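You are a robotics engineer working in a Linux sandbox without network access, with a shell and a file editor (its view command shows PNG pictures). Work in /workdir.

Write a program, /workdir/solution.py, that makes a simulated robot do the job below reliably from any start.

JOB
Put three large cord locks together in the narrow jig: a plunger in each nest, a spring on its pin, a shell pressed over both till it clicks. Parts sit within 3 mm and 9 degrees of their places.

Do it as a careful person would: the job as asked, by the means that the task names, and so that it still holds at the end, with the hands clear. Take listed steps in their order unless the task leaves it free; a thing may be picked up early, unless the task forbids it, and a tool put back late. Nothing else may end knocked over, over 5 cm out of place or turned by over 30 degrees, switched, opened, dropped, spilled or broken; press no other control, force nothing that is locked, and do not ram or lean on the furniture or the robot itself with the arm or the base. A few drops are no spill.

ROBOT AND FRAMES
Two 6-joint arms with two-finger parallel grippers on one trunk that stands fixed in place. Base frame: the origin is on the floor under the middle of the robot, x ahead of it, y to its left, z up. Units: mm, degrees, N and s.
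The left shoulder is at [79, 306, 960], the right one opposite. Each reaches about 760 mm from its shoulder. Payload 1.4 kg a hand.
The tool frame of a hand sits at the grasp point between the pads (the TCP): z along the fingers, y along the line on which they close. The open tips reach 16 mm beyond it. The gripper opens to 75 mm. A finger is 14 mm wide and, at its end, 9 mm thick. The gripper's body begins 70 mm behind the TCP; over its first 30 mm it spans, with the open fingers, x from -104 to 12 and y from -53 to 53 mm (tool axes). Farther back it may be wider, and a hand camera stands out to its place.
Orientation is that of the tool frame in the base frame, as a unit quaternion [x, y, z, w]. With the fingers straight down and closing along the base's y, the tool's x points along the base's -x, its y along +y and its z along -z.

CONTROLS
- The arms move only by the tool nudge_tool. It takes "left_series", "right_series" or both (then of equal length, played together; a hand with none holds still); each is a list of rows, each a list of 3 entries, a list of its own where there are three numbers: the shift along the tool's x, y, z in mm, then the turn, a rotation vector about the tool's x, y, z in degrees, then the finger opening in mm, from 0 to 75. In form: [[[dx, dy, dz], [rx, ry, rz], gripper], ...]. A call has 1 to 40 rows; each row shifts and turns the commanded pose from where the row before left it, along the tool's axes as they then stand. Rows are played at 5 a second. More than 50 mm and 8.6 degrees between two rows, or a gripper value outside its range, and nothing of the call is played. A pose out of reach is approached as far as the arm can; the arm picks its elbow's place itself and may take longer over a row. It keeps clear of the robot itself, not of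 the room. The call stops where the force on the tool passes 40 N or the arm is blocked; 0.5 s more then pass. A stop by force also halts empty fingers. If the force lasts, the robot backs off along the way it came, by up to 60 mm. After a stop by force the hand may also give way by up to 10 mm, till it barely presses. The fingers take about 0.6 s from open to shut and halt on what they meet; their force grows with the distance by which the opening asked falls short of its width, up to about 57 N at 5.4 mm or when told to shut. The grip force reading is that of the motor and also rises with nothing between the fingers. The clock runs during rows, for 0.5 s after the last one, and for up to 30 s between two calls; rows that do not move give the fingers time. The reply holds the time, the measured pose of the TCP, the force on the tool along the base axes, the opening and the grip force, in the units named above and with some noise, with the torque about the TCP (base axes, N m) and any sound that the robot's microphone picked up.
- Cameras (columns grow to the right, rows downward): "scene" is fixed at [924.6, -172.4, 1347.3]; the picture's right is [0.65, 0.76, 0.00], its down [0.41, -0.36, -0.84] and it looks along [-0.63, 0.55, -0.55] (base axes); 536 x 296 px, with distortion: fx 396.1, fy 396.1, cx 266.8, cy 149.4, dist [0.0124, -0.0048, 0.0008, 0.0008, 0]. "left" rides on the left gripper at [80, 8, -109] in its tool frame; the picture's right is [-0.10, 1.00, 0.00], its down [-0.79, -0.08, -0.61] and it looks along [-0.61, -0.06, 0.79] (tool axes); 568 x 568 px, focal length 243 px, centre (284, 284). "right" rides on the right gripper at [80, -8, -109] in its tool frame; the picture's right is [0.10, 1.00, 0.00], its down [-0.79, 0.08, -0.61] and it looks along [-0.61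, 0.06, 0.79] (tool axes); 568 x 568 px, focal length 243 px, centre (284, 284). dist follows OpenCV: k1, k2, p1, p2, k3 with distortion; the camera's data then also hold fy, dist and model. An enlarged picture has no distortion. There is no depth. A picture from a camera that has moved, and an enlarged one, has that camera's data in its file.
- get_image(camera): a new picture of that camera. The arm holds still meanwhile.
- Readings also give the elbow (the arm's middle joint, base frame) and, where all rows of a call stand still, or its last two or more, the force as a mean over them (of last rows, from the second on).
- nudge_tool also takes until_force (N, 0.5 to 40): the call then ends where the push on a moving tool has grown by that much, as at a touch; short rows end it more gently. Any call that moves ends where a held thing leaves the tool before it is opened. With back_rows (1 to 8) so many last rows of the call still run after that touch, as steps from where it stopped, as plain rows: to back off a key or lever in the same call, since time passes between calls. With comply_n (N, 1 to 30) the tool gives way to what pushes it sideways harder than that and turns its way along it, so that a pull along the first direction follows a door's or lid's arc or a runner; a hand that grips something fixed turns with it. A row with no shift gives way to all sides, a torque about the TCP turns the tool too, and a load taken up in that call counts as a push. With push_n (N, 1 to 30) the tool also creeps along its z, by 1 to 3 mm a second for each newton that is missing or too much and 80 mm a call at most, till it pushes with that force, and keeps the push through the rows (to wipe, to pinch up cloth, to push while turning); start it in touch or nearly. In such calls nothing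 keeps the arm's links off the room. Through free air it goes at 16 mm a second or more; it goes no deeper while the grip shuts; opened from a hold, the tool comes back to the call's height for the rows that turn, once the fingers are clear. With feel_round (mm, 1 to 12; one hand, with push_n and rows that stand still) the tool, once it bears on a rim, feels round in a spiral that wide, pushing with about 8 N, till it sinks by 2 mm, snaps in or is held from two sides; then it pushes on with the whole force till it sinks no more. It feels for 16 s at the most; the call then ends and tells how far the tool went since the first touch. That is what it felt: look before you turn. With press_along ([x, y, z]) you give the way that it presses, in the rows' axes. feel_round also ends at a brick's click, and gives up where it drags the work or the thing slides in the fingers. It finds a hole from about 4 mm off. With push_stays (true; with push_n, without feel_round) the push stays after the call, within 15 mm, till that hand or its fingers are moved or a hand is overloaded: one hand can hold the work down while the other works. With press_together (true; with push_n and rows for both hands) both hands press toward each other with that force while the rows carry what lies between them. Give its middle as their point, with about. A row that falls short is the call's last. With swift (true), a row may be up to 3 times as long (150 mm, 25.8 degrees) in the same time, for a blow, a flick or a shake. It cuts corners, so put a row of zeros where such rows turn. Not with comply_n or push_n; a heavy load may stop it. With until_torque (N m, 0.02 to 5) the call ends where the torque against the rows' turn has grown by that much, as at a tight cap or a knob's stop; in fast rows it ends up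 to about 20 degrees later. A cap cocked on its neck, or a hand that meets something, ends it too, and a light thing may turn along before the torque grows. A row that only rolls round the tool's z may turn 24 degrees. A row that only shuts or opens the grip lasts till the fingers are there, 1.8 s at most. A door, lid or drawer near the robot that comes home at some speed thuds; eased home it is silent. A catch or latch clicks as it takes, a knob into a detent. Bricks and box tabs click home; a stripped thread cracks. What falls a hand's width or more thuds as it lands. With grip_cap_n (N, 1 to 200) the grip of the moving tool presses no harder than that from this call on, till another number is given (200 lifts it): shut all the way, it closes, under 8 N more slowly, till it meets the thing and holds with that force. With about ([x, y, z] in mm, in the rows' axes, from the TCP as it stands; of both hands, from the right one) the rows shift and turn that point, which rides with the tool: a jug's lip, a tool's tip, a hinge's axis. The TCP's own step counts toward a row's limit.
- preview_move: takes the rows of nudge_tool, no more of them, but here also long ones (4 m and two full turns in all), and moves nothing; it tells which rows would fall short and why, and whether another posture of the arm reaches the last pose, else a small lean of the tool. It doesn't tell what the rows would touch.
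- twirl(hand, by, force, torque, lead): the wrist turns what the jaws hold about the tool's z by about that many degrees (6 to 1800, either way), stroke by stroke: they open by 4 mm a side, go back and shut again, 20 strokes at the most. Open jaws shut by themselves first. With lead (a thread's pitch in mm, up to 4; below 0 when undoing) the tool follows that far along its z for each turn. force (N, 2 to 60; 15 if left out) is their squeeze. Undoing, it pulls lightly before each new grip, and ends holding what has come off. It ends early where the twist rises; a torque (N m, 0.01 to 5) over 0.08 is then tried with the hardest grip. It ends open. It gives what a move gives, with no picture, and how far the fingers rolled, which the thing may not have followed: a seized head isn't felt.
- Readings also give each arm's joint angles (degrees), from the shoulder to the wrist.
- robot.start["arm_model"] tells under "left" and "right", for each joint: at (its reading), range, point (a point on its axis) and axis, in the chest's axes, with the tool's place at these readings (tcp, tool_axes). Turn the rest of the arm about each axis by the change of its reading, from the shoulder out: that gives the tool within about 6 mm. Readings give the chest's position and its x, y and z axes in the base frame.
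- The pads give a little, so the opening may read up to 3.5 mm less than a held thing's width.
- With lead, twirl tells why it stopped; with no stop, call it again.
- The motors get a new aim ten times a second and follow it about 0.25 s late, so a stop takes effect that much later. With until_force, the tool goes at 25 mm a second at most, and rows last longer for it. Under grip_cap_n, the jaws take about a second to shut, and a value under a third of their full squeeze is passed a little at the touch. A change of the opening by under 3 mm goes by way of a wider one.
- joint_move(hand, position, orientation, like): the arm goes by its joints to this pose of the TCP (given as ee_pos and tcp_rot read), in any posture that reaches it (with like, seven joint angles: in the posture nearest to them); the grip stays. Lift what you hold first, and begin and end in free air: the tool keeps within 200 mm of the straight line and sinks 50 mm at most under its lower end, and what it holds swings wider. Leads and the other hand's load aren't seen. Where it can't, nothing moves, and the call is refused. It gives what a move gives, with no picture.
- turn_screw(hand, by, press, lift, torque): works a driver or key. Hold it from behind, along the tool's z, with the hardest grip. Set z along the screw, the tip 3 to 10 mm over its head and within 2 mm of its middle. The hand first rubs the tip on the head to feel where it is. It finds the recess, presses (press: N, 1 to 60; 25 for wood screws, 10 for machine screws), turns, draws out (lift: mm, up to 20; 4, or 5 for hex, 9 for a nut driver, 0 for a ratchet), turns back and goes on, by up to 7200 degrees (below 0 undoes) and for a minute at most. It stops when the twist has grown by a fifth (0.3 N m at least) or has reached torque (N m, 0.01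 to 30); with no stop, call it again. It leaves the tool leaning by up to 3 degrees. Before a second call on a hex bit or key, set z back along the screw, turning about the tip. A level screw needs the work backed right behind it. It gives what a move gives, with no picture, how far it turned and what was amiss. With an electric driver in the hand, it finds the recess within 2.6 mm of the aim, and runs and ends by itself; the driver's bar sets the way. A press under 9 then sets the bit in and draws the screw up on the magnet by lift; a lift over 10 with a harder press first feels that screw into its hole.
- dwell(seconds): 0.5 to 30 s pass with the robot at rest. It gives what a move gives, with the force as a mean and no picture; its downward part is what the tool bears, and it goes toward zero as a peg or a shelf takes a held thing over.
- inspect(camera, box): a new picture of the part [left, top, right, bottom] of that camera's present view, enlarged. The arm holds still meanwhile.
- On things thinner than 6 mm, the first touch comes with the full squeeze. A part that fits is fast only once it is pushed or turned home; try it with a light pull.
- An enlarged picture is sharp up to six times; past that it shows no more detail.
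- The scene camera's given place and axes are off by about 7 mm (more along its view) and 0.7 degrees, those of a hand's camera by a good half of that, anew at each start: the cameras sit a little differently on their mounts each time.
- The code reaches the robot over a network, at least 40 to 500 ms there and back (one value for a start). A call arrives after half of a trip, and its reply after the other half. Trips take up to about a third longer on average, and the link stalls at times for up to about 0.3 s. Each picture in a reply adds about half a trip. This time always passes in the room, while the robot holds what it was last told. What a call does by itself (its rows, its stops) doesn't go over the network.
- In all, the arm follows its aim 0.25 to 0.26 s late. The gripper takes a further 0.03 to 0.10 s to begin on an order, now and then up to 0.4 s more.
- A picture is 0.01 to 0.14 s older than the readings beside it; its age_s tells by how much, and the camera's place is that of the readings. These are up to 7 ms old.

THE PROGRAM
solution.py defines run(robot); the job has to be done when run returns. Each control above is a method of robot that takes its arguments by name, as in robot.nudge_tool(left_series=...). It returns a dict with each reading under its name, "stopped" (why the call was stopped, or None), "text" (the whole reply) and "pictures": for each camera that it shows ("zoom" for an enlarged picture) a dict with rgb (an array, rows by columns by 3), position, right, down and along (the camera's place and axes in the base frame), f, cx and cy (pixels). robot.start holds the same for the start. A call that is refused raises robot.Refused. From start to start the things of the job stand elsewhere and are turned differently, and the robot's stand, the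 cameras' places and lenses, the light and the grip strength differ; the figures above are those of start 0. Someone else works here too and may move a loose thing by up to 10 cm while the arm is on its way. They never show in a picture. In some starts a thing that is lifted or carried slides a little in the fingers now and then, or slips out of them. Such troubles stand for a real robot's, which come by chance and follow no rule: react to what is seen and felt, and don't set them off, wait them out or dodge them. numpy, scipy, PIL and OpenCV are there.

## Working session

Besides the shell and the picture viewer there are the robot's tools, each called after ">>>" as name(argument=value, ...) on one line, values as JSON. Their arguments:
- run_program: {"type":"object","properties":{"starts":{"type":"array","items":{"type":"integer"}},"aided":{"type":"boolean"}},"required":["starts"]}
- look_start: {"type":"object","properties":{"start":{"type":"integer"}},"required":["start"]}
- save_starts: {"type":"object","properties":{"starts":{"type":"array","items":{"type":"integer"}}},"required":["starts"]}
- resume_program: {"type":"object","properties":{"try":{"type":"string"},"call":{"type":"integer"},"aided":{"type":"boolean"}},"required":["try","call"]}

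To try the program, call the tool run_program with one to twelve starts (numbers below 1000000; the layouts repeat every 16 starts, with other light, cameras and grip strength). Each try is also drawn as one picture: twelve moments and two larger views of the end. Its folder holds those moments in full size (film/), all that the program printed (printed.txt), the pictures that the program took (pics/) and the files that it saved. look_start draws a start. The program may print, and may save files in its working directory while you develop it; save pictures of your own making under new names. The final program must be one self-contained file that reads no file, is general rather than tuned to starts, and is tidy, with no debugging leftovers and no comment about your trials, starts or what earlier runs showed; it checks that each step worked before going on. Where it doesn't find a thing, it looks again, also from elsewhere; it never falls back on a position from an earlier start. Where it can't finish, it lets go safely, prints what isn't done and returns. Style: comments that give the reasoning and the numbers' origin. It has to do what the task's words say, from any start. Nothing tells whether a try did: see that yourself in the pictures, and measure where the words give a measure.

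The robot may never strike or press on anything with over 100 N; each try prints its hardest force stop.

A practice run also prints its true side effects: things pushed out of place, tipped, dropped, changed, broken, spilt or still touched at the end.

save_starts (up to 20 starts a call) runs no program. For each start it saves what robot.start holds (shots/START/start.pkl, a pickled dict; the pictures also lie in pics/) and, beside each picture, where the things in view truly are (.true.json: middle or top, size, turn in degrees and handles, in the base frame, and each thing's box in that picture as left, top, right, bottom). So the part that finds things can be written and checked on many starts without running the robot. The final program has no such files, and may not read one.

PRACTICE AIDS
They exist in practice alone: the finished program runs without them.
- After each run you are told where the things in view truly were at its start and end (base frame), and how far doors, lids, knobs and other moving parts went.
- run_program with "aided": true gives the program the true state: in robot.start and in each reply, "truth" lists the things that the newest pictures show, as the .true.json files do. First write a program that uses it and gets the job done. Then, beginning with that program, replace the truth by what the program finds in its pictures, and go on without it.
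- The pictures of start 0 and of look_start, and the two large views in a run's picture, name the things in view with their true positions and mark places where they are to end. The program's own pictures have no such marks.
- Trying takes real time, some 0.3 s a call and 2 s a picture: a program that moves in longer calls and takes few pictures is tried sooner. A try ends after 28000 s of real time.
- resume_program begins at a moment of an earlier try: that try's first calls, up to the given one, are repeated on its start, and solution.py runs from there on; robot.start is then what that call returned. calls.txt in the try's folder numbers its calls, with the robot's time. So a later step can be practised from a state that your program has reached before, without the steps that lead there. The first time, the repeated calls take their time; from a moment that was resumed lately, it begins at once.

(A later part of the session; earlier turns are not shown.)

```bash
cd /workdir/dev; sed -n 225,330p p91_bench.py; sed -n 1,70p p92_job.py
```

```text
        """An arm does no fine work before its readings have been checked against the jig."""
        for x in (0, 80, -80):
            if not arm.error.places:
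                self.vantage(apply(self.jig.T, [x, -70, 0]), [arm], lambda eye: 0.0)
        if not arm.error.places:
            raise Mishap(f'the {arm.hand} hand did not find the jig')

    # --- Taking stock -------------------------------------------------------
    def complete(self):
        return all(sum(p.kind is kind and p.doubt < 5 for p in self.parts) >= len(NESTS) for kind in KINDS)

    def note(self, view):
        """Forget the loose parts that a view shows to be gone, and add those that are new in it."""
        for part in [p for p in self.parts if p.parent is None and (p.nest is None or p.kind is not SPRING)]:
            trial = Part(part.kind, part.T, spread(1, 2))
            others = [t for t in self.things if t is not part]
            fit([(view.frozen(), trial)], others, (3, 2, 1), 3.0)
            share = judge(view, trial, others)[0]
            if share is not None and share < 0.55:
                if part.nest is None:
                    self.parts.remove(part)
                elif not self.seated(SHELL, part.nest) or part.kind is SHELL:
                    self.unsure.add(part.nest)
        for part in find_parts(view, self.allowed, self.levels, self.parts, [self.jig, self.board]):
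            part.doubt += 5 * sum(g.kind is part.kind and norm(g.T[:3, 3] - part.T[:3, 3]) < 6 for g in self.ghosts)
            nests = self.nests_near(part.T[:3, 3], 2)
            self.unsure |= nests
            self.parts += [] if nests else [part]
        for kind in KINDS:
            ranked = sorted((p for p in self.parts if p.kind is kind), key=lambda p: p.doubt)
            self.parts = [p for p in self.parts if p not in ranked[len(NESTS):] or p.doubt < 1.5]

    def review(self, looks):
        """Find the loose parts with the scene camera and then, while some are missing, with the hands."""
        self.park()
        self.track()
        spots = self.spots(10, 0)
        spots = spots[self.allowed(spots)]
        spots[:, 2] = [self.levels(s, 0)[0] + 4 for s in spots]

        def shown(view):
            return view.inside(view.project(spots)) & ~view.blocked(spots, self.things)

        seen = shown(self.scene.whole)
        self.note(self.scene.scan(np.r_[spots[seen], spots[seen] + 30 * Z], 3.0))
        self.stale = False
        # A spring is easily missed against the jig and the board, and most parts lie near them.
        nearness = np.exp(-(np.linalg.norm(spots - apply(self.jig.T, [0, -60, 0]), axis=1) / 220) ** 2)
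        chance = nearness * np.where(seen, 0.04 + 0.2 * (self.space().gaps(spots)[:, 1:3].min(1) < 20), 1)
        close = np.linalg.norm(spots[:, None] - spots[None, ::3], axis=2) < 100
        for _ in range(looks):
            if self.complete() or self.unsure:
                return
            k = (chance @ close).argmax()
            near = close[:, k]
            arm = self.vantage(spots[::3][k], self.arms, lambda eye: 3 * np.average(
                ~hidden(spots[near], eye, [*self.things, self.leaflet]), weights=chance[near]))
            if arm.error.places:
                whole = arm.camera.whole
                view = arm.camera.scan(spots[near & whole.inside(whole.project(spots))], 3.2)
                self.note(view)
                chance[shown(view)] *= 0.15
                chance[near] *= 0.4
            self.introduce(arm)

    def examine(self, nest, arm=None):
        """See what a nest holds, and whether that sits right: from where an arm is, or from a good place."""
        middle = self.jig.T @ [(nest - 1) * NEST_PITCH, 0, SPRING.seat, 1]
        middle, before = middle[:3], {kind: self.seated(kind, nest) for kind in KINDS}
        others = [t for t in self.things if t not in before.values()]
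        if arm is None:
            # Heights show best from low down and across the jig.
            arm = self.vantage(middle, self.arms, lambda eye: abs(unit(eye - middle) @ self.jig.T[:3, 1])
                               - 3 * hidden(middle[None], eye, [*others, self.leaflet])[0])
        own, scene = views = arm.look(middle, 45), self.scene.look(middle, 40)
        sights = [(own, self.jig, 2), (scene, arm.body, 2)]
        if not observe(sights, self.things)[0]:
            raise Mishap(f'nest {nest + 1} was not seen clearly')
        found = []
        for kind in (SHELL, PLUNGER):
            seat = self.jig.T @ shift((nest - 1) * NEST_PITCH, 0, kind.seat)
            share, T = seek_in_plane(views, kind, shift(0, 0, 4) @ seat, seat, 8, 24, others)
            if share > 0.66:
                found.append(Part(kind, T, spread(1, 2)))
                observe(sights + [(view, found[0], 0) for view in views], others)
                off = miss(seat, found[0].T)
                found[0].clicked = bool(before[kind] and before[kind].clicked)
                # Till it has clicked, the spring holds the shell 1.5 mm higher.
                found[0].home = off[2] < (0.75 if kind is SHELL and not found[0].clicked else 1.4) and norm(off[3:]) < 6
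                break
        if found and found[0].kind is SHELL:
            # It hides the other two, which were checked as it came down.
            found += [before[k] for k in (PLUNGER, SPRING) if before[k]]
        elif found and found[0].home and spring_shows(own, found[0], others):
            found.append(Part(SPRING, found[0].T @ shift(0, 0, SPRING.seat - PLUNGER.seat), None))
            found[1].home = True
        for part in found:
            part.nest = nest
        self.parts = others[2:] + found
        self.unsure.discard(nest)
        self.stale |= any(part and not self.seated(kind, nest) for kind, part in before.items())


# ----------------------------------------------------------------------------
# Taking and placing.
# ----------------------------------------------------------------------------
# Where a part pauses on its way down: mm over its place, and how far its lower end may be off there
# (x, y, z in mm, then degrees). Just before it enters, the limits are about half of what the chamfers
# take up. Once it is in, only its height counts. No step is long enough to press hard if it is blocked.
ANY = np.inf
STAGES = {
    PLUNGER: [(10.0, (1.0, 0.7, 1.3, 2.0, 2.5, 2.0)), (1.0, (2.5, 2.5, 3.0, 8, 8, 8))],
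    SPRING: [(12.3, (0.7, 0.7, 1.5, 4.0, 5.0, ANY)), (SPRING.drop, (2.0, 2.0, 2.0, 12, 12, ANY))],
    SHELL: [(27.4, (2.0, 0.6, 1.3, 2.0, 3.0, 2.0)), (18.4, (1.0, 0.6, 1.3, 2.0, 2.5, 1.5)),
            (11.5, (ANY, ANY, 2.0, ANY, ANY, ANY)), (4.0, (ANY, ANY, 3.0, ANY, ANY, ANY))],
}
# A shell clicks at 4 to 8 N.
PUSHES = 10, 16, 22


def lowest(T, shape):
    return apply(T, shape.corners)[:, 2].min()


def highest(T, shape):
    return apply(T, shape.corners)[:, 2].max()


class Job:
    def __init__(self, robot):
        self.bench = Bench(robot)
        self.order = [(kind, nest) for nest in NESTS for kind in KINDS]
        self.setbacks = collections.Counter()    # by nest
        self.nest = self.planner = None       # of the present step
        self.arm = self.held = None           # the arm at work, and the part in its hand
        self.offers = 0                       # how often that part has been brought to its nest
        self.failed = []                      # grasps that came to nothing: the arm and the tool's pose

    # --- Guiding the hand by eye --------------------------------------------
    def watch(self, bodies, shaken=False):
        """Look with the hand's camera and the scene camera, and fit the hand and these bodies anew.

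        Returns the hand's view. `shaken` allows for a carry since the last look.
        """
        bench, arm, held = self.bench, self.arm, self.held
        if held and arm.empty:
            raise Mishap(f'the {held.kind.name} is no longer in the hand')
        middle = np.mean([apply(arm.tool.T, FINGER_TIP * Z)] + [b.T[:3, 3] for b in bodies], 0)
        own, scene = arm.look(middle, 45), bench.scene.look(middle, 40)
        for body in bodies:
            if body is held:
                # It may slide and turn between the pads, but hardly any other way.
                body.loosen(np.array([0.4, 0.03, 0.4]) * (1 + shaken), np.array([0.1, 1.5, 0.1]) * (1 + shaken))
            else:
                body.loosen([0.15, 0.15, 0.03], [0.3, 0.3, 0.01 if body.kind is SPRING else 0.5])
        seek = 2 + 2 * shaken
        sights = [(own, bench.jig, seek), (scene, arm.body, seek)]
        if not bench.nests_near(middle, 10):
            sights.insert(1, (own, bench.board, seek))
        sights += [(view, body, seek) for body in bodies for view in (scene, own)]
        seen = dict(zip(sights, observe(sights, bench.things)))
        if held and (seen[own, held, seek] or 0) < 0.7:
            share, T = seek_in_plane([own, scene], held.kind, held.T, arm.tool.T, 10, 48,
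                                     [t for t in bench.things if t is not held])
            if share > max(seen[own, held, seek] or 0, 0.6):
                held.reset(inv(arm.tool.T) @ T, spread([1, 0.3, 1], [1, 3, 1]))
                seen = dict(zip(sights, observe([(view, body, 0) for view, body, _ in sights], bench.things)))
        for body in bodies:
            results = [seen[view, body, seek] for view in (scene, own)]
            if not any(results) and (body is held or results != [None, None]):
                bench.unsure |= {body.nest} - {None}
```

```bash
cd /workdir/dev; cat mk.sh x_rec.py x_exp.py e20.py t65.py t60.py t36.py env.py lg.sh ws.py; cat tools.py | head -120
```

```text
#!/bin/bash
# usage: mk.sh eN.py  -> experiment build ; mk.sh -> final build
cd /workdir/dev
if [ -n "$1" ]; then cat p[0-9]*_*.py x_rec.py x_exp.py "$@" > ../solution.py; else cat p[0-9]*_*.py > ../solution.py; fi
python -m py_compile ../solution.py


# ---- development only: record and replay -----------------------------------
import pickle as _pk, os as _os, time as _time, traceback as _tb
class Rec:
    """Records all calls. With `old`, the first `upto` replies come from that log."""
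    def __init__(s, robot, old=None, upto=None):
        s.r = robot; s.n = 0; s.old = []; s.live = robot is not None
        if old:
            f = open(old, 'rb'); s.start = _pk.load(f)
            try:
                while upto is None or len(s.old) < upto: s.old.append(_pk.load(f))
            except EOFError: pass
        else: s.start = robot.start
        s.Refused = robot.Refused if robot is not None else type('Refused', (Exception,), {})
        if s.live: s.f = open('rec.pkl', 'wb'); _pk.dump(dict(s.start), s.f)
        s.t = 0
    def __getattr__(s, name):
        def call(**k):
            if s.n < len(s.old):
                nm, ko, r = s.old[s.n]
                if nm != name or k.get('camera') != ko.get('camera') or set(k) != set(ko): raise SystemExit(f'replay diverged at {s.n + 1}: {name} {list(k)} {k.get("camera")} vs {nm} {list(ko)} {ko.get("camera")}')
                k = ko
            elif not s.live: raise SystemExit('end of log')
            else: r = dict(getattr(s.r, name)(**k))
            s.n += 1; s.t = r.get('time', s.t); s.last = (name, k, r)
            if s.live: _pk.dump((name, k, r), s.f); s.f.flush()
            return r
        return call
def showgap(A, B):
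    d = gap(A, B); return f'{d[:3].round(1)} {(d[3:] / DEG).round(1)}'
def draw(view, bodies, up=1, gamma=0.7, step=5, crop=None):
    im = (255 * (view.rgb / 255.) ** gamma).astype(np.uint8); im = cv2.resize(im, None, fx=up, fy=up, interpolation=cv2.INTER_CUBIC)
    for b in bodies:
        p = b.shape.probe(view, b, bodies, 4, step)
        if not p.n: continue
        s = p.pull(np.zeros(p.n), 1.0)[1]
        for (u, v), k in zip(getattr(p, 'marks', p.uv), np.resize(s, len(getattr(p, 'marks', p.uv)))):
            cv2.circle(im, (int(round(((u + .5) * up - .5) * 8)), int(round(((v + .5) * up - .5) * 8))), 6, (255, 255, 0) if k > .5 else (255, 0, 0), -1, cv2.LINE_AA, 3)
    if crop is not None: im = im[crop[1] * up:crop[3] * up, crop[0] * up:crop[2] * up]
    return im
np.set_printoptions(precision=2, suppress=True, linewidth=220)
import builtins as _b
_logf = []; _R = [None]
def print(*a, **k):
    if not _logf: _logf.append(open('log.txt', 'w'))
    _b.print(*a, **k, file=_logf[0]); _logf[0].flush()
    if a and str(a[0]).startswith(('Setback', 'While', 'Not done', 'All three')):
        import sys; e = sys.exc_info()[1]
        if e is not None and not isinstance(e, Mishap): _b.print(_tb.format_exc(), file=_logf[0]); _b.print('BUG', _tb.format_exc()[-400:])
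        _b.print(f'[{_R[0].n}]', *a)
    if _os.environ.get('ECHO'): _b.print(*a, **k)
def shot(n, views, bodies):
    ims = [draw(v, bodies, step=6) for v in views]; h = max(i.shape[0] for i in ims)
    ims = [cv2.resize(i[:, 120:416] if i.shape[0] < 400 else i, (h, h), interpolation=cv2.INTER_CUBIC) for i in ims]
    im = np.hstack(ims); cv2.putText(im, str(n), (4, 22), 0, .8, (255, 0, 255), 2)
    cv2.imwrite(f'w{n:04d}.jpg', im[..., ::-1])
def _wrap(owner, name, before=None, after=None):
    g = owner if isinstance(owner, dict) else None
    f = g[name] if g else getattr(owner, name)
    def w(*a, **k):
        ctx = before(*a, **k) if before else None
        t0 = _time.process_time(); r = f(*a, **k)
        if after: after(r, ctx, _time.process_time() - t0, *a, **k)
        return r
    if g: g[name] = w
    else: setattr(owner, name, w)
_J = [None]
def _nm(b):
    B = _J[0].bench
    return b.kind.name[:2] if isinstance(b, Part) else 'jig' if b is B.jig else 'brd' if b is B.board else 'fng'
def _jig(T):
    return apply(inv(_J[0].bench.jig.T), T[:3, 3]).round(1)
def _part(p):
    return f'{p.kind.name} {_jig(p.T)} up {p.T[2, :3].round(1)} doubt {p.doubt:.1f} nest {p.nest} home {p.home}'
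def _obs(r, ctx, t, sights, others=(), **k):
    bodies = list(dict.fromkeys(b for _, b, _ in sights)); views = list(dict.fromkeys(v for v, _, _ in sights))
    arm = _J[0].arm
    print('    obs', _R[0].n, ' '.join(_nm(b) + ('o' if v.size[1] > 400 else 's') + ('-' if x is None else f'{x * 100:.0f}') for (v, b, _), x in zip(sights, r)),
          *[f'| {_nm(b)} {showgap(b.local, b.prior)}' for b in bodies if isinstance(b, Part) and (norm(gap(b.local, b.prior)[:3]) > 0.8 or norm(gap(b.local, b.prior)[3:]) > 2 * DEG)],
          *[f'| tool {showgap(a.tool.T, a.tool.prior)}' for a in _J[0].bench.arms if norm(gap(a.tool.T, a.tool.prior)[:3]) > 1.5])
    shot(_R[0].n, sorted(views, key=lambda v: -v.size[1]), bodies)
_wrap(globals(), 'observe', after=_obs)
_wrap(globals(), 'seek_in_plane', after=lambda r, c, t, views, kind, T, frame, *a: print('    seek', kind.name, round(r[0], 2), miss(pose(frame[:3, :3], T[:3, 3]), r[1] @ inv(T) @ pose(frame[:3, :3], T[:3, 3])).round(1), f'cpu {t:.1f}'))
def _spr(r, c, t, view, plunger, others):
    side = unit(np.cross(plunger.T[:3, 2], plunger.T[:3, 3] - view.cam.T[:3, 3])); axis = apply(plunger.T, np.linspace(15.45, 19.64, 9)[:, None] * Z)
    w = view.sample(view.wires(plunger.T).tone[..., 0], view.project(axis + np.array([-1.5, 0, 1.5, -7, -6, 6, 7])[:, None, None] * side)).mean(1) / 100
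    print('    spring?', r, w.round(2))
_wrap(globals(), 'spring_shows', after=_spr)
_wrap(globals(), 'best_order', after=lambda r, c, t, b: print('order', [k.name[:2] + str(n) for k, n in r], f'cpu {t:.0f}'))
_wrap(Bench, 'fix', after=lambda r, c, t, s, arm: print('   fix', _R[0].n, arm.hand, round(r, 2)))
_wrap(Bench, 'survey', after=lambda r, c, t, s: print('survey', _R[0].n, s.jig.T[:3, 3].round(), 'board', _jig(s.board.T), 'leaflet', _jig(s.leaflet.T), f'cpu {t:.0f}'))
_wrap(Bench, 'track', lambda s: (s.board.T, s.leaflet.T), lambda r, c, t, s: [print('   MOVED', n, showgap(b.T, T)) for n, b, T in zip(('board', 'leaflet'), (s.board, s.leaflet), c) if not np.allclose(b.T, T)])
def _note(r, old, t, s, view):
    print('  note', _R[0].n, f'cpu {t:.0f}', 'unsure', s.unsure)
    for p in old:
        if p not in s.parts: print('   gone', _part(p))
    for p in s.parts:
        if p not in old: print('   found', _part(p))
    cv2.imwrite(f'n{_R[0].n:04d}.jpg', draw(view, s.things)[..., ::-1])
_wrap(Bench, 'note', lambda s, v: list(s.parts), _note)
_wrap(Bench, 'review', lambda s, n: print(f'review t={_R[0].t:.0f}'))
_wrap(Bench, 'examine', after=lambda r, c, t, s, nest, arm=None: print('  examine', _R[0].n, nest, [(p.kind.name, p.home, p.clicked, str(miss(s.jig.T @ shift((nest - 1) * NEST_PITCH, 0, p.kind.seat), p.T)[:3].round(1))) for p in s.parts if p.nest == nest]))
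def _gr(g, c, t, s, parts, grudge):
    if g is None: return print('  NO GRASP', s.last.min())
    T = g.part.T @ g.grip
    print(f'  grasp {g.arm.hand} cost {g.cost:.1f} (seat {s.last.min():.1f}) {_jig(g.part.T)} axis {g.axis.round(1)} tilt {np.arccos(-T[2, 2]) / DEG:.0f} rough {g.rough} cpu {t:.0f}')
_wrap(Planner, 'grasp', after=_gr)
_wrap(Planner, 'target', after=lambda r, c, t, s, arm, part, sc: print(f'  target t={_R[0].t:.0f} final {r[1]} {_jig(r[0])} up {r[0][2, :3].round(1)} tilt {np.arccos(-(r[0] @ inv(part.local))[2, 2]) / DEG:.0f} cpu {t:.0f}'))
_wrap(Job, 'fetch', lambda s, kind, nest: print(f'FETCH {kind.name} {nest} t={_R[0].t:.0f} call {_R[0].n}'))
_wrap(Job, 'confirm', after=lambda r, c, t, s, part: print('  confirm', _R[0].n, _part(r), 'moved', gap(r.T, part.T)[:3].round(1)))
_wrap(Job, 'put_away', lambda s: print('  PUT AWAY'))
_wrap(Arm, 'grip', after=lambda r, c, t, s, o: print('   grip', _R[0].n, round(o, 1), s.width, s.sounds[-1] if s.sounds[-1] != 'None' else ''))
_wrap(Arm, 'bear_down', after=lambda r, c, t, s, a, b: print('   bear', _R[0].n, b, s.force, s.sounds[-1]))
_wrap(Arm, 'sink', after=lambda r, c, t, s, d: print('   sink', _R[0].n, round(d, 1), s.force, s.sounds[-1]))
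_ap = Job.approach
def _approach(s, goal, error, stages, look):
    def err(h):
        e = error(h); print(f'   at {h:.1f} miss', e.round(1), 'F', s.arm.force, s.arm.sounds[-1] if s.arm.sounds[-1] != 'None' else ''); return e
    return _ap(s, goal, err, stages, look)
Job.approach = _approach
def begin(robot, old=None):
    _R[0] = Rec(robot, old); _J[0] = Job(_R[0]); return _J[0]
def run(robot, old=None):
    job = begin(robot, old); job.work(); job.finish()
    print('END', _R[0].n, _R[0].t); _b.print('calls', _R[0].n, 'time', _R[0].t, 'setbacks', dict(job.setbacks))
from t60 import *
import sys
run=sys.argv[1]; st,L=load(run); ch=Chain(st,'left'); marks=pickle.load(open(glob.glob(f'/workdir/runs/{run}*/marks.pkl')[0],'rb'))
np.set_printoptions(precision=2,suppress=True,linewidth=250,formatter={'float':lambda v:f'{v:5.1f}'})
lt=None
for n,tag in marks:
    r=L[n-1][2]; p=np.array(r['left_ee_pos']); qa=np.array(r['left_joint angles'])[JOINTS]
    if tag=='down': p0=p; out=unit((p-ch.points[0])*[1,1,0]); B=np.array([out,np.cross(Z,out),Z])
    print(n,f'{tag:6s}' if tag!=lt else '      ',B@(p-p0),qa,B@r['left_ft_force'],f"{(B@r['left_ft_torque'])[1]:.2f}",round(r['time']-L[n-2][2]['time'],1)); lt=tag
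from env import *
def load(run):
    f=open(glob.glob(f'/workdir/runs/{run}*/rec.pkl')[0],'rb'); st=pickle.load(f); L=[]
    try:
        while 1: L.append(pickle.load(f))
    except EOFError: pass
    return st,L
if __name__=='__main__':
  for run,lo,hi in(('019_start0',150,260),('020_start0',150,200),('020_start13',140,180),('021_start13',90,120)):
    st,L=load(run); ch=Chain(st,'left'); print(run)
    ref=None; cmd=None
    for n,(nm,k,r) in enumerate(L,1):
        if nm!='nudge_tool' or 'left_series' not in k: continue
        if cmd is None: cmd=read_pose(st,'left')
        for s,t,g in k['left_series']: cmd=cmd@pose(rot(np.array(t)*DEG),s)
        T=read_pose(r,'left'); q=ch.inverse(T)[0]; d=ch.inverse(cmd)[0]-q; F=np.array(r['left_ft_force'])
        if F[2]<4: ref=d
        elif lo<=n<=hi:
            J=ch.jacobian(q); print(n,F,'dq',(d-ref)/DEG,'dz',(J[:3]@(d-ref)).round(1),'lever',J[2].round(),'compl',round((J[2]**2/STIFFNESS).sum(),2))
from env import *
import time
BN=pickle.load(open('bench.pkl','rb')); TR=pickle.load(open('truth.pkl','rb'))
WORLDS=pickle.load(open('worlds.pkl','rb'))
class Fake:
    def __init__(s,st): s.start=st
def world(k):
    st,Jt=WORLDS[k]; b=BN[k]; job=Job(Fake(st)); B=job.bench; J=b['jig']; C=J@inv(Jt)
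    B.scene.node.reset(b['cam'],None); B.jig=Node(J,JIG); B.board=Node(b['board'],BOARD); B.leaflet=Node(b['leaflet'],LEAFLET)
    f=[Node(J,block(*SIDEBOARD)),Node(J@NEXT_LEAFLET,LEAFLET),B.leaflet]; B.blockers+=f; B.furniture+=f
    for a in B.arms: a.sync(a.chain.forward(PARKED[a.hand]))
    for t in TR[k]:
        kind=[x for x in KINDS if x.name in t['name']][0]; Rz=rot(Z*t['yaw']*DEG); c=np.array(t['centre'])
        rest=np.eye(3) if t['tilt']<20 else rot(Y*np.pi/2) if kind is PLUNGER and c[2]>754 else rot(X*np.pi/2)
        if t['tilt']>20 and kind is SPRING: Rz=rot(Z*(t['yaw']+90)*DEG)
        c[2]=(749 if t['foot_top_z'][0]>745 else 740)+kind.height(rest); B.parts.append(Part(kind,C@pose(Rz@rest,c),spread(1,1)))
    return job
def tilt(T): return np.arccos(-T[2,2])/DEG
def play(job):
    B=job.bench; t0=time.time(); order=best_order(B); print(''.join(k.name[1]+str(n) for k,n in order),f'[{time.time()-t0:.0f}s]',end=' ')
    for kind,nest in order:
        for _ in range(5):
            t0=time.time(); P=Planner(B,kind,nest); g=P.grasp(B.loose(kind),job.grudge)
            if g is None:
                print('NO PLAN',kind.name,nest,'last',P.last.min().round(1),end=' | '); p=B.loose(kind)[0]; p.reset(B.seat(kind,nest),None); p.nest=nest; break
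            p,arm=g.part,g.arm; tool=p.T@g.grip; hold=inv(g.grip)
            if g.rough:
                across=hold[:3,:3]@g.axis; hold=pose(swing(across,Y*np.sign(across[1]))@hold[:3,:3],hold[:3,3]*[1,0,1])
            p.parent=arm.tool; p.reset(hold,None); arm.width=g.width
            try: T,final=P.target(arm,p,0)
            except Mishap as e: print('NO TARGET',end=' | '); T,final=B.seat(kind,nest),True
            print(f'{kind.name[:2]}{nest}{"" if final else "*"}{"R" if g.rough else ""}:{arm.hand[0]}{"xyz"[np.abs(g.axis).argmax()]} {tilt(tool):.0f}/{tilt(T@inv(hold)):.0f} c{g.cost:.0f}'+(f' [{time.time()-t0:.0f}s]' if time.time()-t0>5 else ''),end=' | ')
            p.parent=None; p.reset(T,spread(1,1))
            if final: p.nest=nest; break
        else: print('LOOP',end=' | ')
    print(flush=True)
if __name__=='__main__':
  for k in map(int,sys.argv[1:]):
    print(k,end=': '); play(world(k))
import glob as _g
for _f in sorted(_g.glob('/workdir/dev/p[0-9]*_*.py'))+['/workdir/dev/tools.py']:
    exec(compile(open(_f).read(),_f,'exec'))
#!/bin/bash
# usage: lg.sh 019_start0 [width] -> compact log
cat /workdir/runs/$1*/log.txt | sed 's/np.float64//g; s/np.True_/T/g; s/np.False_/F/g; s/\[ */[/g; s/  */ /g; s/-0\. /0 /g; s/-0\.\]/0]/g; s/\([0-9]\)\. /\1 /g; s/\([0-9]\)\.\]/\1]/g; s/ \]/]/g' | cut -c1-${2:-170}
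import sys,glob,cv2,numpy as np
run=glob.glob(f'/workdir/runs/{sys.argv[1]}*')[0]; fs=sorted(glob.glob(run+'/w*.jpg'))
want=[int(x) for x in sys.argv[2:]]
if len(want)==1 and want[0]<0: fs=fs[want[0]:]
else: fs=[f for f in fs if int(f[-8:-4]) in want]
ims=[cv2.resize(cv2.imread(f),(760,380),interpolation=cv2.INTER_AREA) for f in fs]
if len(ims)%2: ims.append(ims[0]*0)
cv2.imwrite('/workdir/pics/m.png',np.vstack([np.hstack(ims[i:i+2]) for i in range(0,len(ims),2)]))
import json,glob,pickle,os,sys
from PIL import Image
def loadpic(run,n,cam=None):
    if isinstance(run,str) and run.startswith('shots'): f=f'/workdir/{run}/pics/000_{cam}.png'
    else: f=sorted(glob.glob(f'/workdir/runs/{run}*/pics/{n:03d}_{cam or "*"}.png'))[0]
    p=json.load(open(f[:-4]+'.json')); p['rgb']=np.array(Image.open(f).convert('RGB')); return p
def draw(view,bodies,up=1,gamma=0.7,step=5,crop=None):
    im=(255*(view.rgb/255.)**gamma).astype(np.uint8); im=cv2.resize(im,None,fx=up,fy=up,interpolation=cv2.INTER_CUBIC)
    for b in bodies:
        p=b.shape.probe(view,b,bodies,4,step)
        if not p.n: continue
        s=p.pull(np.zeros(p.n),1.0)[1]
        for (u,v),k in zip(p.uv,s):
            cv2.circle(im,(int(round(((u+.5)*up-.5)*8)),int(round(((v+.5)*up-.5)*8))),6,(255,255,0) if k>.5 else (255,0,0),-1,cv2.LINE_AA,3)
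    if crop is not None: im=im[crop[1]*up:crop[3]*up,crop[0]*up:crop[2]*up]
    return im
def sheet(ims,cols=3,out='/workdir/pics/m.png',size=None):
    if size: ims=[cv2.resize(i,(size,int(size*i.shape[0]/i.shape[1])),interpolation=cv2.INTER_AREA) for i in ims]
    w=max(i.shape[1] for i in ims); h=max(i.shape[0] for i in ims)
    W=np.zeros((h*((len(ims)+cols-1)//cols),w*min(cols,len(ims)),3),np.uint8)
    for k,i in enumerate(ims):
        if i.ndim==2: i=np.dstack([i]*3)
        W[(k//cols)*h:(k//cols)*h+i.shape[0],(k%cols)*w:(k%cols)*w+i.shape[1]]=i
    Image.fromarray(W).save(out)
np.set_printoptions(precision=2,suppress=True,linewidth=170)
from scipy.spatial import cKDTree
def calib(pairs,P,free,blurs=(4,3,2,1.5,1,1),others=(),sig=2.0,verbose=True):
    """bodies have .make(P)->Shape"""
    bodies=list({id(b):b for b in [b for _,b in pairs]+list(others)}.values())
    nodes=list({id(n):n for v,b in pairs for n in (v.cam,b) if n.info is not None}.values())
    slot={id(n):slice(6*k,6*k+6) for k,n in enumerate(nodes)}; N=6*len(nodes); size=N+len(free); P0=dict(P)
    for blur in blurs:
        makers={b.make for b in bodies}
        base={m:m(P) for m in makers}
        for b in bodies: b.shape=base[b.make]
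        eps=0.05
        pert={m:[m(dict(P,**{k:P[k]+eps})) for k in free] for m in makers}
        probes=[p for p in (Probe(v,b,bodies,2.5*blur+2,4) for v,b in pairs) if p.n]
        H0,g0,rows=np.zeros((size,size)),np.zeros(size),[]
        for n in nodes: H0[slot[id(n)],slot[id(n)]]=n.info; g0[slot[id(n)]]=n.info@gap(n.prior,n.T)
        for k,name in enumerate(free): H0[N+k,N+k]=1/sig**2; g0[N+k]=(P0[name]-P[name])/sig**2
        for p in probes:
            J=np.zeros((p.n,size))
            for n,part in((p.body,p.by_body),(p.view.cam,p.by_cam)):
                if n.info is not None: J[:,slot[id(n)]]=part
            bi=inv(p.body.T); eye=apply(bi,p.view.cam.T[:3,3]); loc=apply(bi,p.points); pl=p.by_body[:,:3]@p.body.T[:3,:3]
            for k,s in enumerate(pert[p.body.make]):
                if s.edges.shape==p.body.shape.edges.shape and np.allclose(s.edges,p.body.shape.edges): continue
                a,b,n0,n1=s.edges.transpose(1,0,2); sight=unit(eye-(a+b)/2); f0,f1=(n0*sight).sum(1),(n1*sight).sum(1)
                seen=(f0*f1<0)|(s.sharp&(np.minimum(f0,f1)>0.1)); a=a[seen]; d=b[seen]-a
                t=np.clip(((loc[:,None]-a)*d).sum(2)/(d*d).sum(1),0,1); q=a+t[...,None]*d-loc[:,None]
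                dist=np.linalg.norm(q,axis=2); j=dist.argmin(1); q=q[np.arange(p.n),j]
                J[:,N+k]=np.where(dist.min(1)<1.5,np.clip((q*pl).sum(1)/eps,-3*np.linalg.norm(pl,axis=1),3*np.linalg.norm(pl,axis=1)),0)
            rows.append(J)
        d=np.zeros(size)
        for _ in range(8):
            H,g=H0.copy(),g0.copy()
            for p,J in zip(probes,rows):
                t,s=p.pull(J@d,blur); JW=J.T*(s/max(2.,blur)**2); H+=JW@J; g+=JW@t
            d=np.linalg.solve(H,g)
        for n in nodes: n.T=nudged(n.T,d[slot[id(n)]])
        for k,name in enumerate(free): P[name]+=d[N+k]
    sd=np.sqrt(np.diag(np.linalg.inv(H)))[N:]
    for b in bodies: b.shape=b.make(P)
    if verbose:
        print(' '.join(f'{k}={P[k]:.2f}({s:.2f})' for k,s in zip(free,sd)))
        print('support',[round(Probe(v,b,bodies,4).support(),2) for v,b in pairs])
def body(make,P,T,**k):
    b=Node(T,make(P),**k); b.make=make; return b
def showgap(A,B):
    d=gap(A,B); return f'{d[:3].round(1)} {(d[3:]/DEG).round(2)}'
def loadlog(run):
    return pickle.load(open(glob.glob(f'/workdir/runs/{run}*/log.pkl')[0],'rb'))
def pic_of(l): return list(l[4]['pictures'].values())[0]
def loadrec(run):
    f=open(glob.glob(f'/workdir/runs/{run}*/rec.pkl')[0],'rb'); st=pickle.load(f); L=[]
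    try:
        while True: L.append(pickle.load(f))
    except EOFError: pass
    return st,L
def plot(series,title='',w=520,h=380,lines=False):
    im=np.full((h,w,3),255,np.uint8); xs=np.concatenate([s[0] for s in series]); ys=np.concatenate([s[1] for s in series])
    x0,x1,y0,y1=xs.min(),xs.max()+1e-9,ys.min(),ys.max()+1e-9
    P=lambda x,y:(int(45+(x-x0)/(x1-x0)*(w-60)),int(h-25-(y-y0)/(y1-y0)*(h-50)))
    def ticks(a,b):
        s=10**np.floor(np.log10((b-a)/4)); s*=[k for k in(1,2,5,10) if (b-a)/(s*k)<9][0]; return np.arange(np.ceil(a/s),b/s)*s
    for t in ticks(x0,x1): cv2.line(im,P(t,y0),P(t,y1),(220,220,220)); cv2.putText(im,f'{t:.3g}',(P(t,y0)[0]-10,h-8),0,.38,(0,0,0))
    for t in ticks(y0,y1): cv2.line(im,P(x0,t),P(x1,t),(220,220,220)); cv2.putText(im,f'{t:.3g}',(2,P(x0,t)[1]+4),0,.38,(0,0,0))
    for s,c in zip(series,[(220,0,0),(0,150,0),(0,0,220),(0,0,0),(200,0,200),(0,170,170)]*9):
        p=[P(x,y) for x,y in zip(*s)]
        for a in p: cv2.circle(im,a,2,c,-1)
        if lines: cv2.polylines(im,[np.array(p)],False,c)
    cv2.putText(im,title,(50,15),0,.5,(0,0,0)); return im
JT=[(462,466,0),(586,145,-45),(551,180,-45),(551,39,-45),(621,39,-45),(657,74,-45),(586,3,-45),(566,-62,-90),(551,110,-45),(621,180,-45),(586,3,-45),(462,416,0),(616,88,-90),(462,416,0),(462,416,0),(586,3,-45)]
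def jig_true(k): x,y,a=JT[k%16]; return pose(rot(Z*a*DEG),[x,y,740])
def shot(k): return pickle.load(open(f'/workdir/shots/{k}/start.pkl','rb'))
def truth(k):
    out={}
    for c in('scene','left','right'):
        for t in json.load(open(f'/workdir/shots/{k}/pics/000_{c}.true.json'))['things']: out[(t['name'],tuple(t.get('centre',t.get('top',()))))]=t
    return list(out.values())
def wire(im,view,T,shape,up=1,col=(255,0,255)):
    for a,b,_,_ in shape.edges:
        p=apply(T,a+(b-a)*np.linspace(0,1,30)[:,None]); p=p[apply(inv(view.cam.T),p)[:,2]>20]
        if len(p)>1: cv2.polylines(im,[(((view.project(p)+.5)*up-.5).clip(-1e4,1e4)*8).astype(np.int32)],False,col,1,cv2.LINE_AA,3)
```

```bash
cd /workdir/runs; ls; ls 022_start0*| head -20; tail -5 022_start0*/calls.txt | cut -c1-250; cat 022_start0*/printed.txt | tail -8 | cut -c1-250; tail -3 022_start8*/calls.txt | cut -c1-200; grep -c -E "inspect|get_image" 022_start0*/calls.txt 022_start8*/calls.txt; df -h /workdir | tail -1; du -sh /workdir/runs
```

```text
002_start0
003_start16
004_start0
005_start6
006_start0
007_start0
008_start0
008_start32
009_start0
010_start0
011_start1
011_start7
012_start0
012_start10
012_start11
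012_start12
012_start13
012_start2
012_start3
012_start4
012_start5
012_start6
012_start8
012_start9
013_start14
013_start15
014_start0
015_start0
015_start1
016_start0
016_start1
017_start16
017_start3
018_start19
018_start3
019_start0
019_start1
020_start0
020_start13
021_start13
022_start0
022_start8
023_start8
024_start8
calls.txt
film
film.png
log.txt
n0027.jpg
n0361.jpg
n0494.jpg
n0789.jpg
n1085.jpg
pics
printed.txt
rec.pkl
solution.py
w0035.jpg
w0038.jpg
w0041.jpg
w0044.jpg
w0048.jpg
w0052.jpg
w0055.jpg
1304 2135.8 s get_image
1305 2136.0 s inspect
1306 2136.5 s inspect
1307 2136.6 s inspect
1308 2153.1 s nudge_tool
[278] Setback: the spring has slid in the fingers
[322] Setback: the spring is not on its pin
[389] Setback: the spring has slid in the fingers
[400] Setback: the spring has slid in the fingers
[476] Setback: the left arm was stopped: stopped in row 15 (left hand): the held thing left the tool; the commanded pose is now the measured one
[512] Setback: the shell is not where it should be
[771] Setback: the left arm was stopped: stopped in row 11 (left hand): the held thing left the tool; the commanded pose is now the measured one
[1067] Setback: the left arm was stopped: stopped in row 13 (left hand): the held thing left the tool; the commanded pose is now the measured one
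1415 1924.5 s inspect
1416 1924.6 s inspect
1417 1955.5 s nudge_tool
022_start0/calls.txt:893
022_start8/calls.txt:938
/dev/vda        252G  5.3G   76G   7% /
3.8G	/workdir/runs
```

```bash
cd /workdir/dev; ./lg.sh 022_start8 150 | head -150
```

```text
 grip 1 14 13.8 
 grip 4 14 14.1 
survey 11 [538 103 740] board [13.9 -122.5 0] leaflet [-17.6 203.6 0] cpu 15
order ['pl0', 'sp0', 'sh0', 'pl1', 'pl2', 'sp1', 'sp2', 'sh1', 'sh2'] cpu 2
review t=11
 note 24 cpu 41 unsure set()
 found shell [-147.9 -129 14] up [0.1 0 1] doubt 0.0 nest None home False
 found shell [28.6 -228.8 14] up [0.1 0 1] doubt 0.0 nest None home False
 found shell [173 -75.2 14] up [0.1 0 1] doubt 0.0 nest None home False
 found plunger [-163.4 -55.7 11.4] up [0 0 1] doubt 0.0 nest None home False
 found plunger [234.4 -131.2 11.4] up [0 0 1] doubt 0.0 nest None home False
 found plunger [54.9 -65.8 20.4] up [0 0 1] doubt 0.0 nest None home False
 found spring [38.2 -162.2 17.4] up [0 0 1] doubt 0.0 nest None home False
 found spring [-30.3 -179 17.4] up [0 0 1] doubt 0.0 nest None home False
 found spring [-92.2 -239.6 8.4] up [0 0 1] doubt 0.0 nest None home False
 found spring [32.2 -162.4 11.6] up [0 1 0] doubt 0.3 nest None home False
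 found spring [76.3 -169.5 11.6] up [0 1 0] doubt 0.9 nest None home False
FETCH plunger 0 t=11 call 24
 grasp left cost 0.0 (seat 0.0) [54.9 -65.8 20.4] axis [0 -1 0] tilt 21 rough False cpu 0
 fix 26 left 0.95
 fix 28 left 0.92
 obs 32 jigo88 brdo90 fngs0
 obs 32 plo98 pls98 | pl [0.1 0 0.1] [-0.1 -0.1 2]
 confirm 32 plunger [55 -65.7 20.5] up [0 0 1] doubt 0.0 nest None home False moved [0.1 0 0.1]
 grasp left cost 0.0 (seat 0.0) [55 -65.7 20.5] axis [0 -1 0] tilt 24 rough False cpu 0
 obs 35 jigo89 brdo0 fngs68 pls98 plo0
 at 17.0 miss [1.3 -0.6 0 0.1 -0.1 -0.1] F [-5.5 2.7 2.5] 
 obs 38 jigo80 brdo82 fngs72 pls100 plo94
 at 0.0 miss [-2.4 0 -1 -0.1 0.1 0.1] F [-1 -0.6 2.3] 
 obs 41 jigo89 brdo81 fngs63 pls98 plo92
 at 0.0 miss [0.6 -1.2 0.8 0 0.3 0] F [-8.7 4.6 1.1] 
 grip 42 3.2 5.7 
 obs 45 jigo90 brdo0 fngs59 pls86 plo92 | pl [0.4 0.2 -0.9] [-1.1 0.2 0]
 target t=87 final True [-68.5 0 28.8] up [0 0 1] tilt 24 cpu 0
 fix 47 left 0.92
 obs 49 jigo92 fngs80 pls95 plo89 | pl [0.9 -0.1 1.3] [0.4 0.5 -0.1]
 obs 52 jigo85 fngs93 pls94 plo96 | tool [-0.7 -1.4 0.6] [0 0 -0.1]
 at 10.0 miss [0.3 -2.3 0.2 -0.4 0.1 -0.4] F [0.1 0.3 2.2] 
 obs 55 jigo88 fngs90 pls95 plo97
 at 10.0 miss [0 -3.1 -0.6 -0.4 0.2 -0.4] F [-4.1 1.9 2.2] 
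 obs 58 jigo87 fngs92 pls94 plo96
 at 10.0 miss [0.2 -0.3 0.6 -0.2 -0.4 -0.1] F [-0.4 0.4 2.9] 
 obs 61 jigo90 fngs82 pls91 plo95
 at 1.0 miss [-0.1 0.1 2.8 -0.5 -0.3 -0.1] F [-2.3 0.6 8] 
 grip 62 14.7 14.8 
 obs 65 jigo89 fngs94
 seek shell 0.17 [8.1 1.2 -1.6 0.6 -0.4 0] cpu 1.1
 seek plunger 0.99 [-0.3 0.1 -4 -0.1 -0.3 0.4] cpu 1.2
 obs 65 jigo89 fngs94 plo98 pls91
 spring? False [0.02 0.02 0.01 0 0 0 0]
 examine 65 0 [('plunger', True, False, '[-0.2 0.1 -0.1]')]
FETCH spring 0 t=110 call 65
 grasp left cost 0.0 (seat 0.0) [-92.2 -239.6 8.4] axis [0.6 0.8 0] tilt 18 rough False cpu 2
 fix 67 left 0.98
 obs 71 jigo- brdo90 fngs90
 obs 71 spo100 sps100
 confirm 71 spring [-91.8 -239.6 8.6] up [0 0 1] doubt 0.0 nest None home False moved [0.3 -0.3 0.2]
 grasp left cost 0.0 (seat 0.0) [-91.8 -239.6 8.6] axis [0.9 0.5 0] tilt 18 rough False cpu 0
 fix 73 left 0.96
 obs 76 jigo- brdo- fngs81 sps99 spo100
 at 11.4 miss [0.1 -1.7 1 0 -0.4 0.1] F [-0.4 0.3 2.3] 
 obs 79 jigo- brdo- fngs78 sps100 spo100
 at 0.0 miss [-0.7 -1.2 0.5 0 -0.2 0.2] F [-0.1 0.2 4.1] 
 grip 80 2.0 4.5 
 obs 83 jigo- brdo- fngs96 sps99 spo100 | sp [-0.4 0 -1.2] [0 -4.2 0]
 target t=136 final True [-68.8 0.1 40.5] up [0 0 1] tilt 15 cpu 0
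 fix 85 left 0.92
 obs 87 jigo89 fngs76 pls90 plo94 sps- spo100
 obs 90 jigo90 fngs97 pls90 plo98 sps- spo95 | tool [-1.2 -3 0.8] [-0.1 0 -0.3]
 at 12.3 miss [4.1 -3.5 2.6 0.3 -2.3 0] F [-0.4 -0.4 2.1] 
 obs 93 jigo90 fngs- pls85 plo98 sps- spo84
 at 12.3 miss [1.8 -2.4 0.1 0.2 1.2 0.1] F [-7.2 1.3 0.4] 
 obs 96 jigo89 fngs85 pls89 plo97 sps- spo83
 at 12.3 miss [-2.8 -0.6 -2.5 0.7 1.9 0.1] F [2.6 -1.8 0.2] 
 obs 99 jigo87 fngs88 pls90 plo95 sps- spo86
 at 12.3 miss [-1.4 -0.8 -0.3 0.1 0.5 0.3] F [-5.4 0.9 0.7] 
 obs 102 jigo84 fngs85 pls87 plo96 sps- spo86 | sp [0.3 0 0.1] [-0.1 2.3 0]
 at 12.3 miss [-0.6 0.3 1.9 0.8 2.5 0.2] F [-0.4 -0.6 2.7] 
 obs 105 jigo84 fngs83 pls72 plo97 sps- spo89
 at 4.5 miss [-1.9 -1.8 2.8 0.5 0.6 0.6] F [-2.2 0.8 5.9] 
 obs 108 jigo82 fngs80 pls87 plo93 sps- spo94 | sp [0.2 0 0] [0 2 0.1]
 at 12.3 miss [-0.6 -0.3 0.8 -0.3 1.9 -0.2] F [-0.6 -0.1 2] 
 obs 111 jigo85 fngs82 pls84 plo95 sps- spo83
Setback: the spring has slid in the fingers
 fix 113 left 0.92
 obs 115 jigo89 fngs87 sps- spo100 | sp [-0.5 0 -0.3] [0 -2.9 0]
 target t=173 final True [-68.3 0.6 40.3] up [0 0 1] tilt 21 cpu 0
 fix 117 left 0.94
 obs 119 jigo89 fngs84 pls91 plo81 sps- spo91 | sp [1.1 0 -0.3] [-0.1 6 0.1]
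 obs 122 jigo88 fngs91 pls90 plo89 sps- spo89
 at 12.3 miss [1.3 0.7 1.2 -0.1 -0.5 0.2] F [0.5 -0.1 1.9] 
 obs 125 jigo85 fngs94 pls87 plo88 sps- spo73
 at 12.3 miss [-1.9 -2.2 -2.2 -2.3 -1 0.2] F [2.1 -0.1 1.4] 
 obs 128 jigo86 fngs84 pls87 plo86 sps- spo96 | sp [0 0 -0.3] [0.1 -2.9 0]
 at 12.3 miss [0.4 -2.2 0.2 -2.4 -2.1 -0.2] F [2.1 -1.1 2] 
 obs 131 jigo86 fngs78 pls92 plo76 sps- spo90
 at 12.3 miss [-0.4 -0.7 -0.2 0 -0.2 0.2] F [2.4 0.4 1.9] 
 obs 134 jigo85 fngs80 pls91 plo77 sps- spo74 | sp [0.2 0 -0.3] [0 3.3 0]
 at 4.5 miss [-1 -1.3 4.3 3.1 2.1 0.5] F [4.4 0.1 9.8] 
 obs 137 jigo85 fngs85 pls93 plo87 sps- spo87
 at 12.3 miss [-2.3 -1.7 -3 0.5 0.9 -0.1] F [5.8 -1.3 -0.2] 
 obs 140 jigo87 fngs87 pls94 plo85 sps- spo92
 at 12.3 miss [1.8 0.7 3.9 -0.6 -0.5 0.1] F [-1.2 -0.7 2.4] 
 obs 143 jigo88 fngs87 pls93 plo88 sps- spo93
 at 12.3 miss [1.2 -0.6 3.3 -0.4 -0.4 -0.3] F [-0.5 0.6 1.5] 
 obs 146 jigo85 fngs85 pls89 plo87 sps- spo87 | sp [-0.1 0 -0.3] [0 -2.7 0]
 at 12.3 miss [-1.2 -1.5 0 -2.1 -1.5 -0.4] F [-3.6 2 1.6] 
 obs 149 jigo85 fngs82 pls91 plo82 sps- spo80
 at 12.3 miss [0.4 -1 0.5 -1.1 -0.9 -0.1] F [-1.5 1.1 2.8] 
 obs 152 jigo86 fngs72 pls93 plo76 sps- spo87
 at 4.5 miss [0.4 -2.5 4.7 0.4 -0.5 0.8] F [1.3 1.1 9.5] 
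 obs 155 jigo85 fngs64 pls93 plo77 sps- spo80
 at 12.3 miss [-1.5 -1.1 -0.9 -0.1 0.5 0.9] F [-6.8 1.5 0.8] 
Setback: the hand did not get to its place
 fix 157 left 0.93
 obs 159 jigo93 fngs82 sps- spo94 | sp [0.3 0 -0.1] [0 2.4 0]
 target t=224 final False [-110 -270 8.4] up [0 0 1] tilt 22 cpu 15
 fix 161 left 0.95
 obs 163 jigo- brdo- fngs96 sps- spo100 | sp [-0.2 0 -0.1] [0.1 -2.6 0]
 obs 166 jigo- brdo- fngs58 sps- spo100
 at 5.0 miss [-0.2 0.4 0.7 -0.7 -0.7 0.2] F [-1.2 0.8 2.6] 
 sink 167 5.4 [-1.9 1.5 11] None
 grip 168 13.5 13.3 
 obs 173 jigo- brdo- fngs85
 obs 173 spo100 sps100
 confirm 173 spring [-110.4 -268.7 8.4] up [0 0 1] doubt 0.0 nest None home False moved [0.2 -0.3 -1.9]
FETCH spring 0 t=255 call 173
 grasp left cost 0.0 (seat 0.0) [-110.4 -268.7 8.4] axis [0.9 0.5 0] tilt 18 rough False cpu 2
 fix 175 left 0.96
 obs 179 jigo- brdo- fngs90
 obs 179 spo100 sps93
 confirm 179 spring [-109.7 -268.2 8.6] up [0 0 1] doubt 0.0 nest None home False moved [0.9 -0.2 0.1]
 grasp left cost 0.0 (seat 0.0) [-109.7 -268.2 8.6] axis [0.9 0.5 0] tilt 18 rough False cpu 0
 obs 182 jigo- brdo- fngs76 sps97 spo100
 at 11.4 miss [-1.2 0.2 0.2 -0.1 -0.2 0.1] F [-0.6 -0.4 3.3] 
 obs 185 jigo- brdo- fngs86 sps93 spo100
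 at 0.0 miss [-0.1 -0.5 0.5 -0.2 -0.1 0.2] F [0.2 1.3 3.2] 
 grip 186 2.0 4.5 
 obs 189 jigo- brdo- fngs91 sps100 spo100 | sp [-0.4 -0.1 -1.4] [0.2 -4.3 0]
 target t=273 final True [-68.1 0.5 40.4] up [0 0 1] tilt 14 cpu 0
 fix 191 left 0.9
 obs 193 jigo90 fngs63 pls92 plo92 sps- spo100
 obs 196 jigo89 fngs89 pls92 plo92 sps- spo87
 at 12.3 miss [2.9 -2 2 0.2 -0.7 -0.6] F [0.5 0.4 1.8] 
 obs 199 jigo89 fngs- pls91 plo93 sps- spo78
 at 12.3 miss [1 -1.7 0.2 0.2 -0.1 -0.6] F [-1 0.1 2.7] 
 obs 202 jigo89 fngs- pls91 plo92 sps- spo87
 at 12.3 miss [-0.5 -0.4 0.3 0.5 0.1 -0.5] F [-0.1 -0.5 2.5] 
 obs 205 jigo88 fngs- pls88 plo92 sps- spo77 | sp [0.4 0 0] [-0.2 2.9 0.1]
 at 4.5 miss [-1.2 -0.7 3.8 1.7 2.5 -0.4] F [-0.5 -0.1 9.1] 
```

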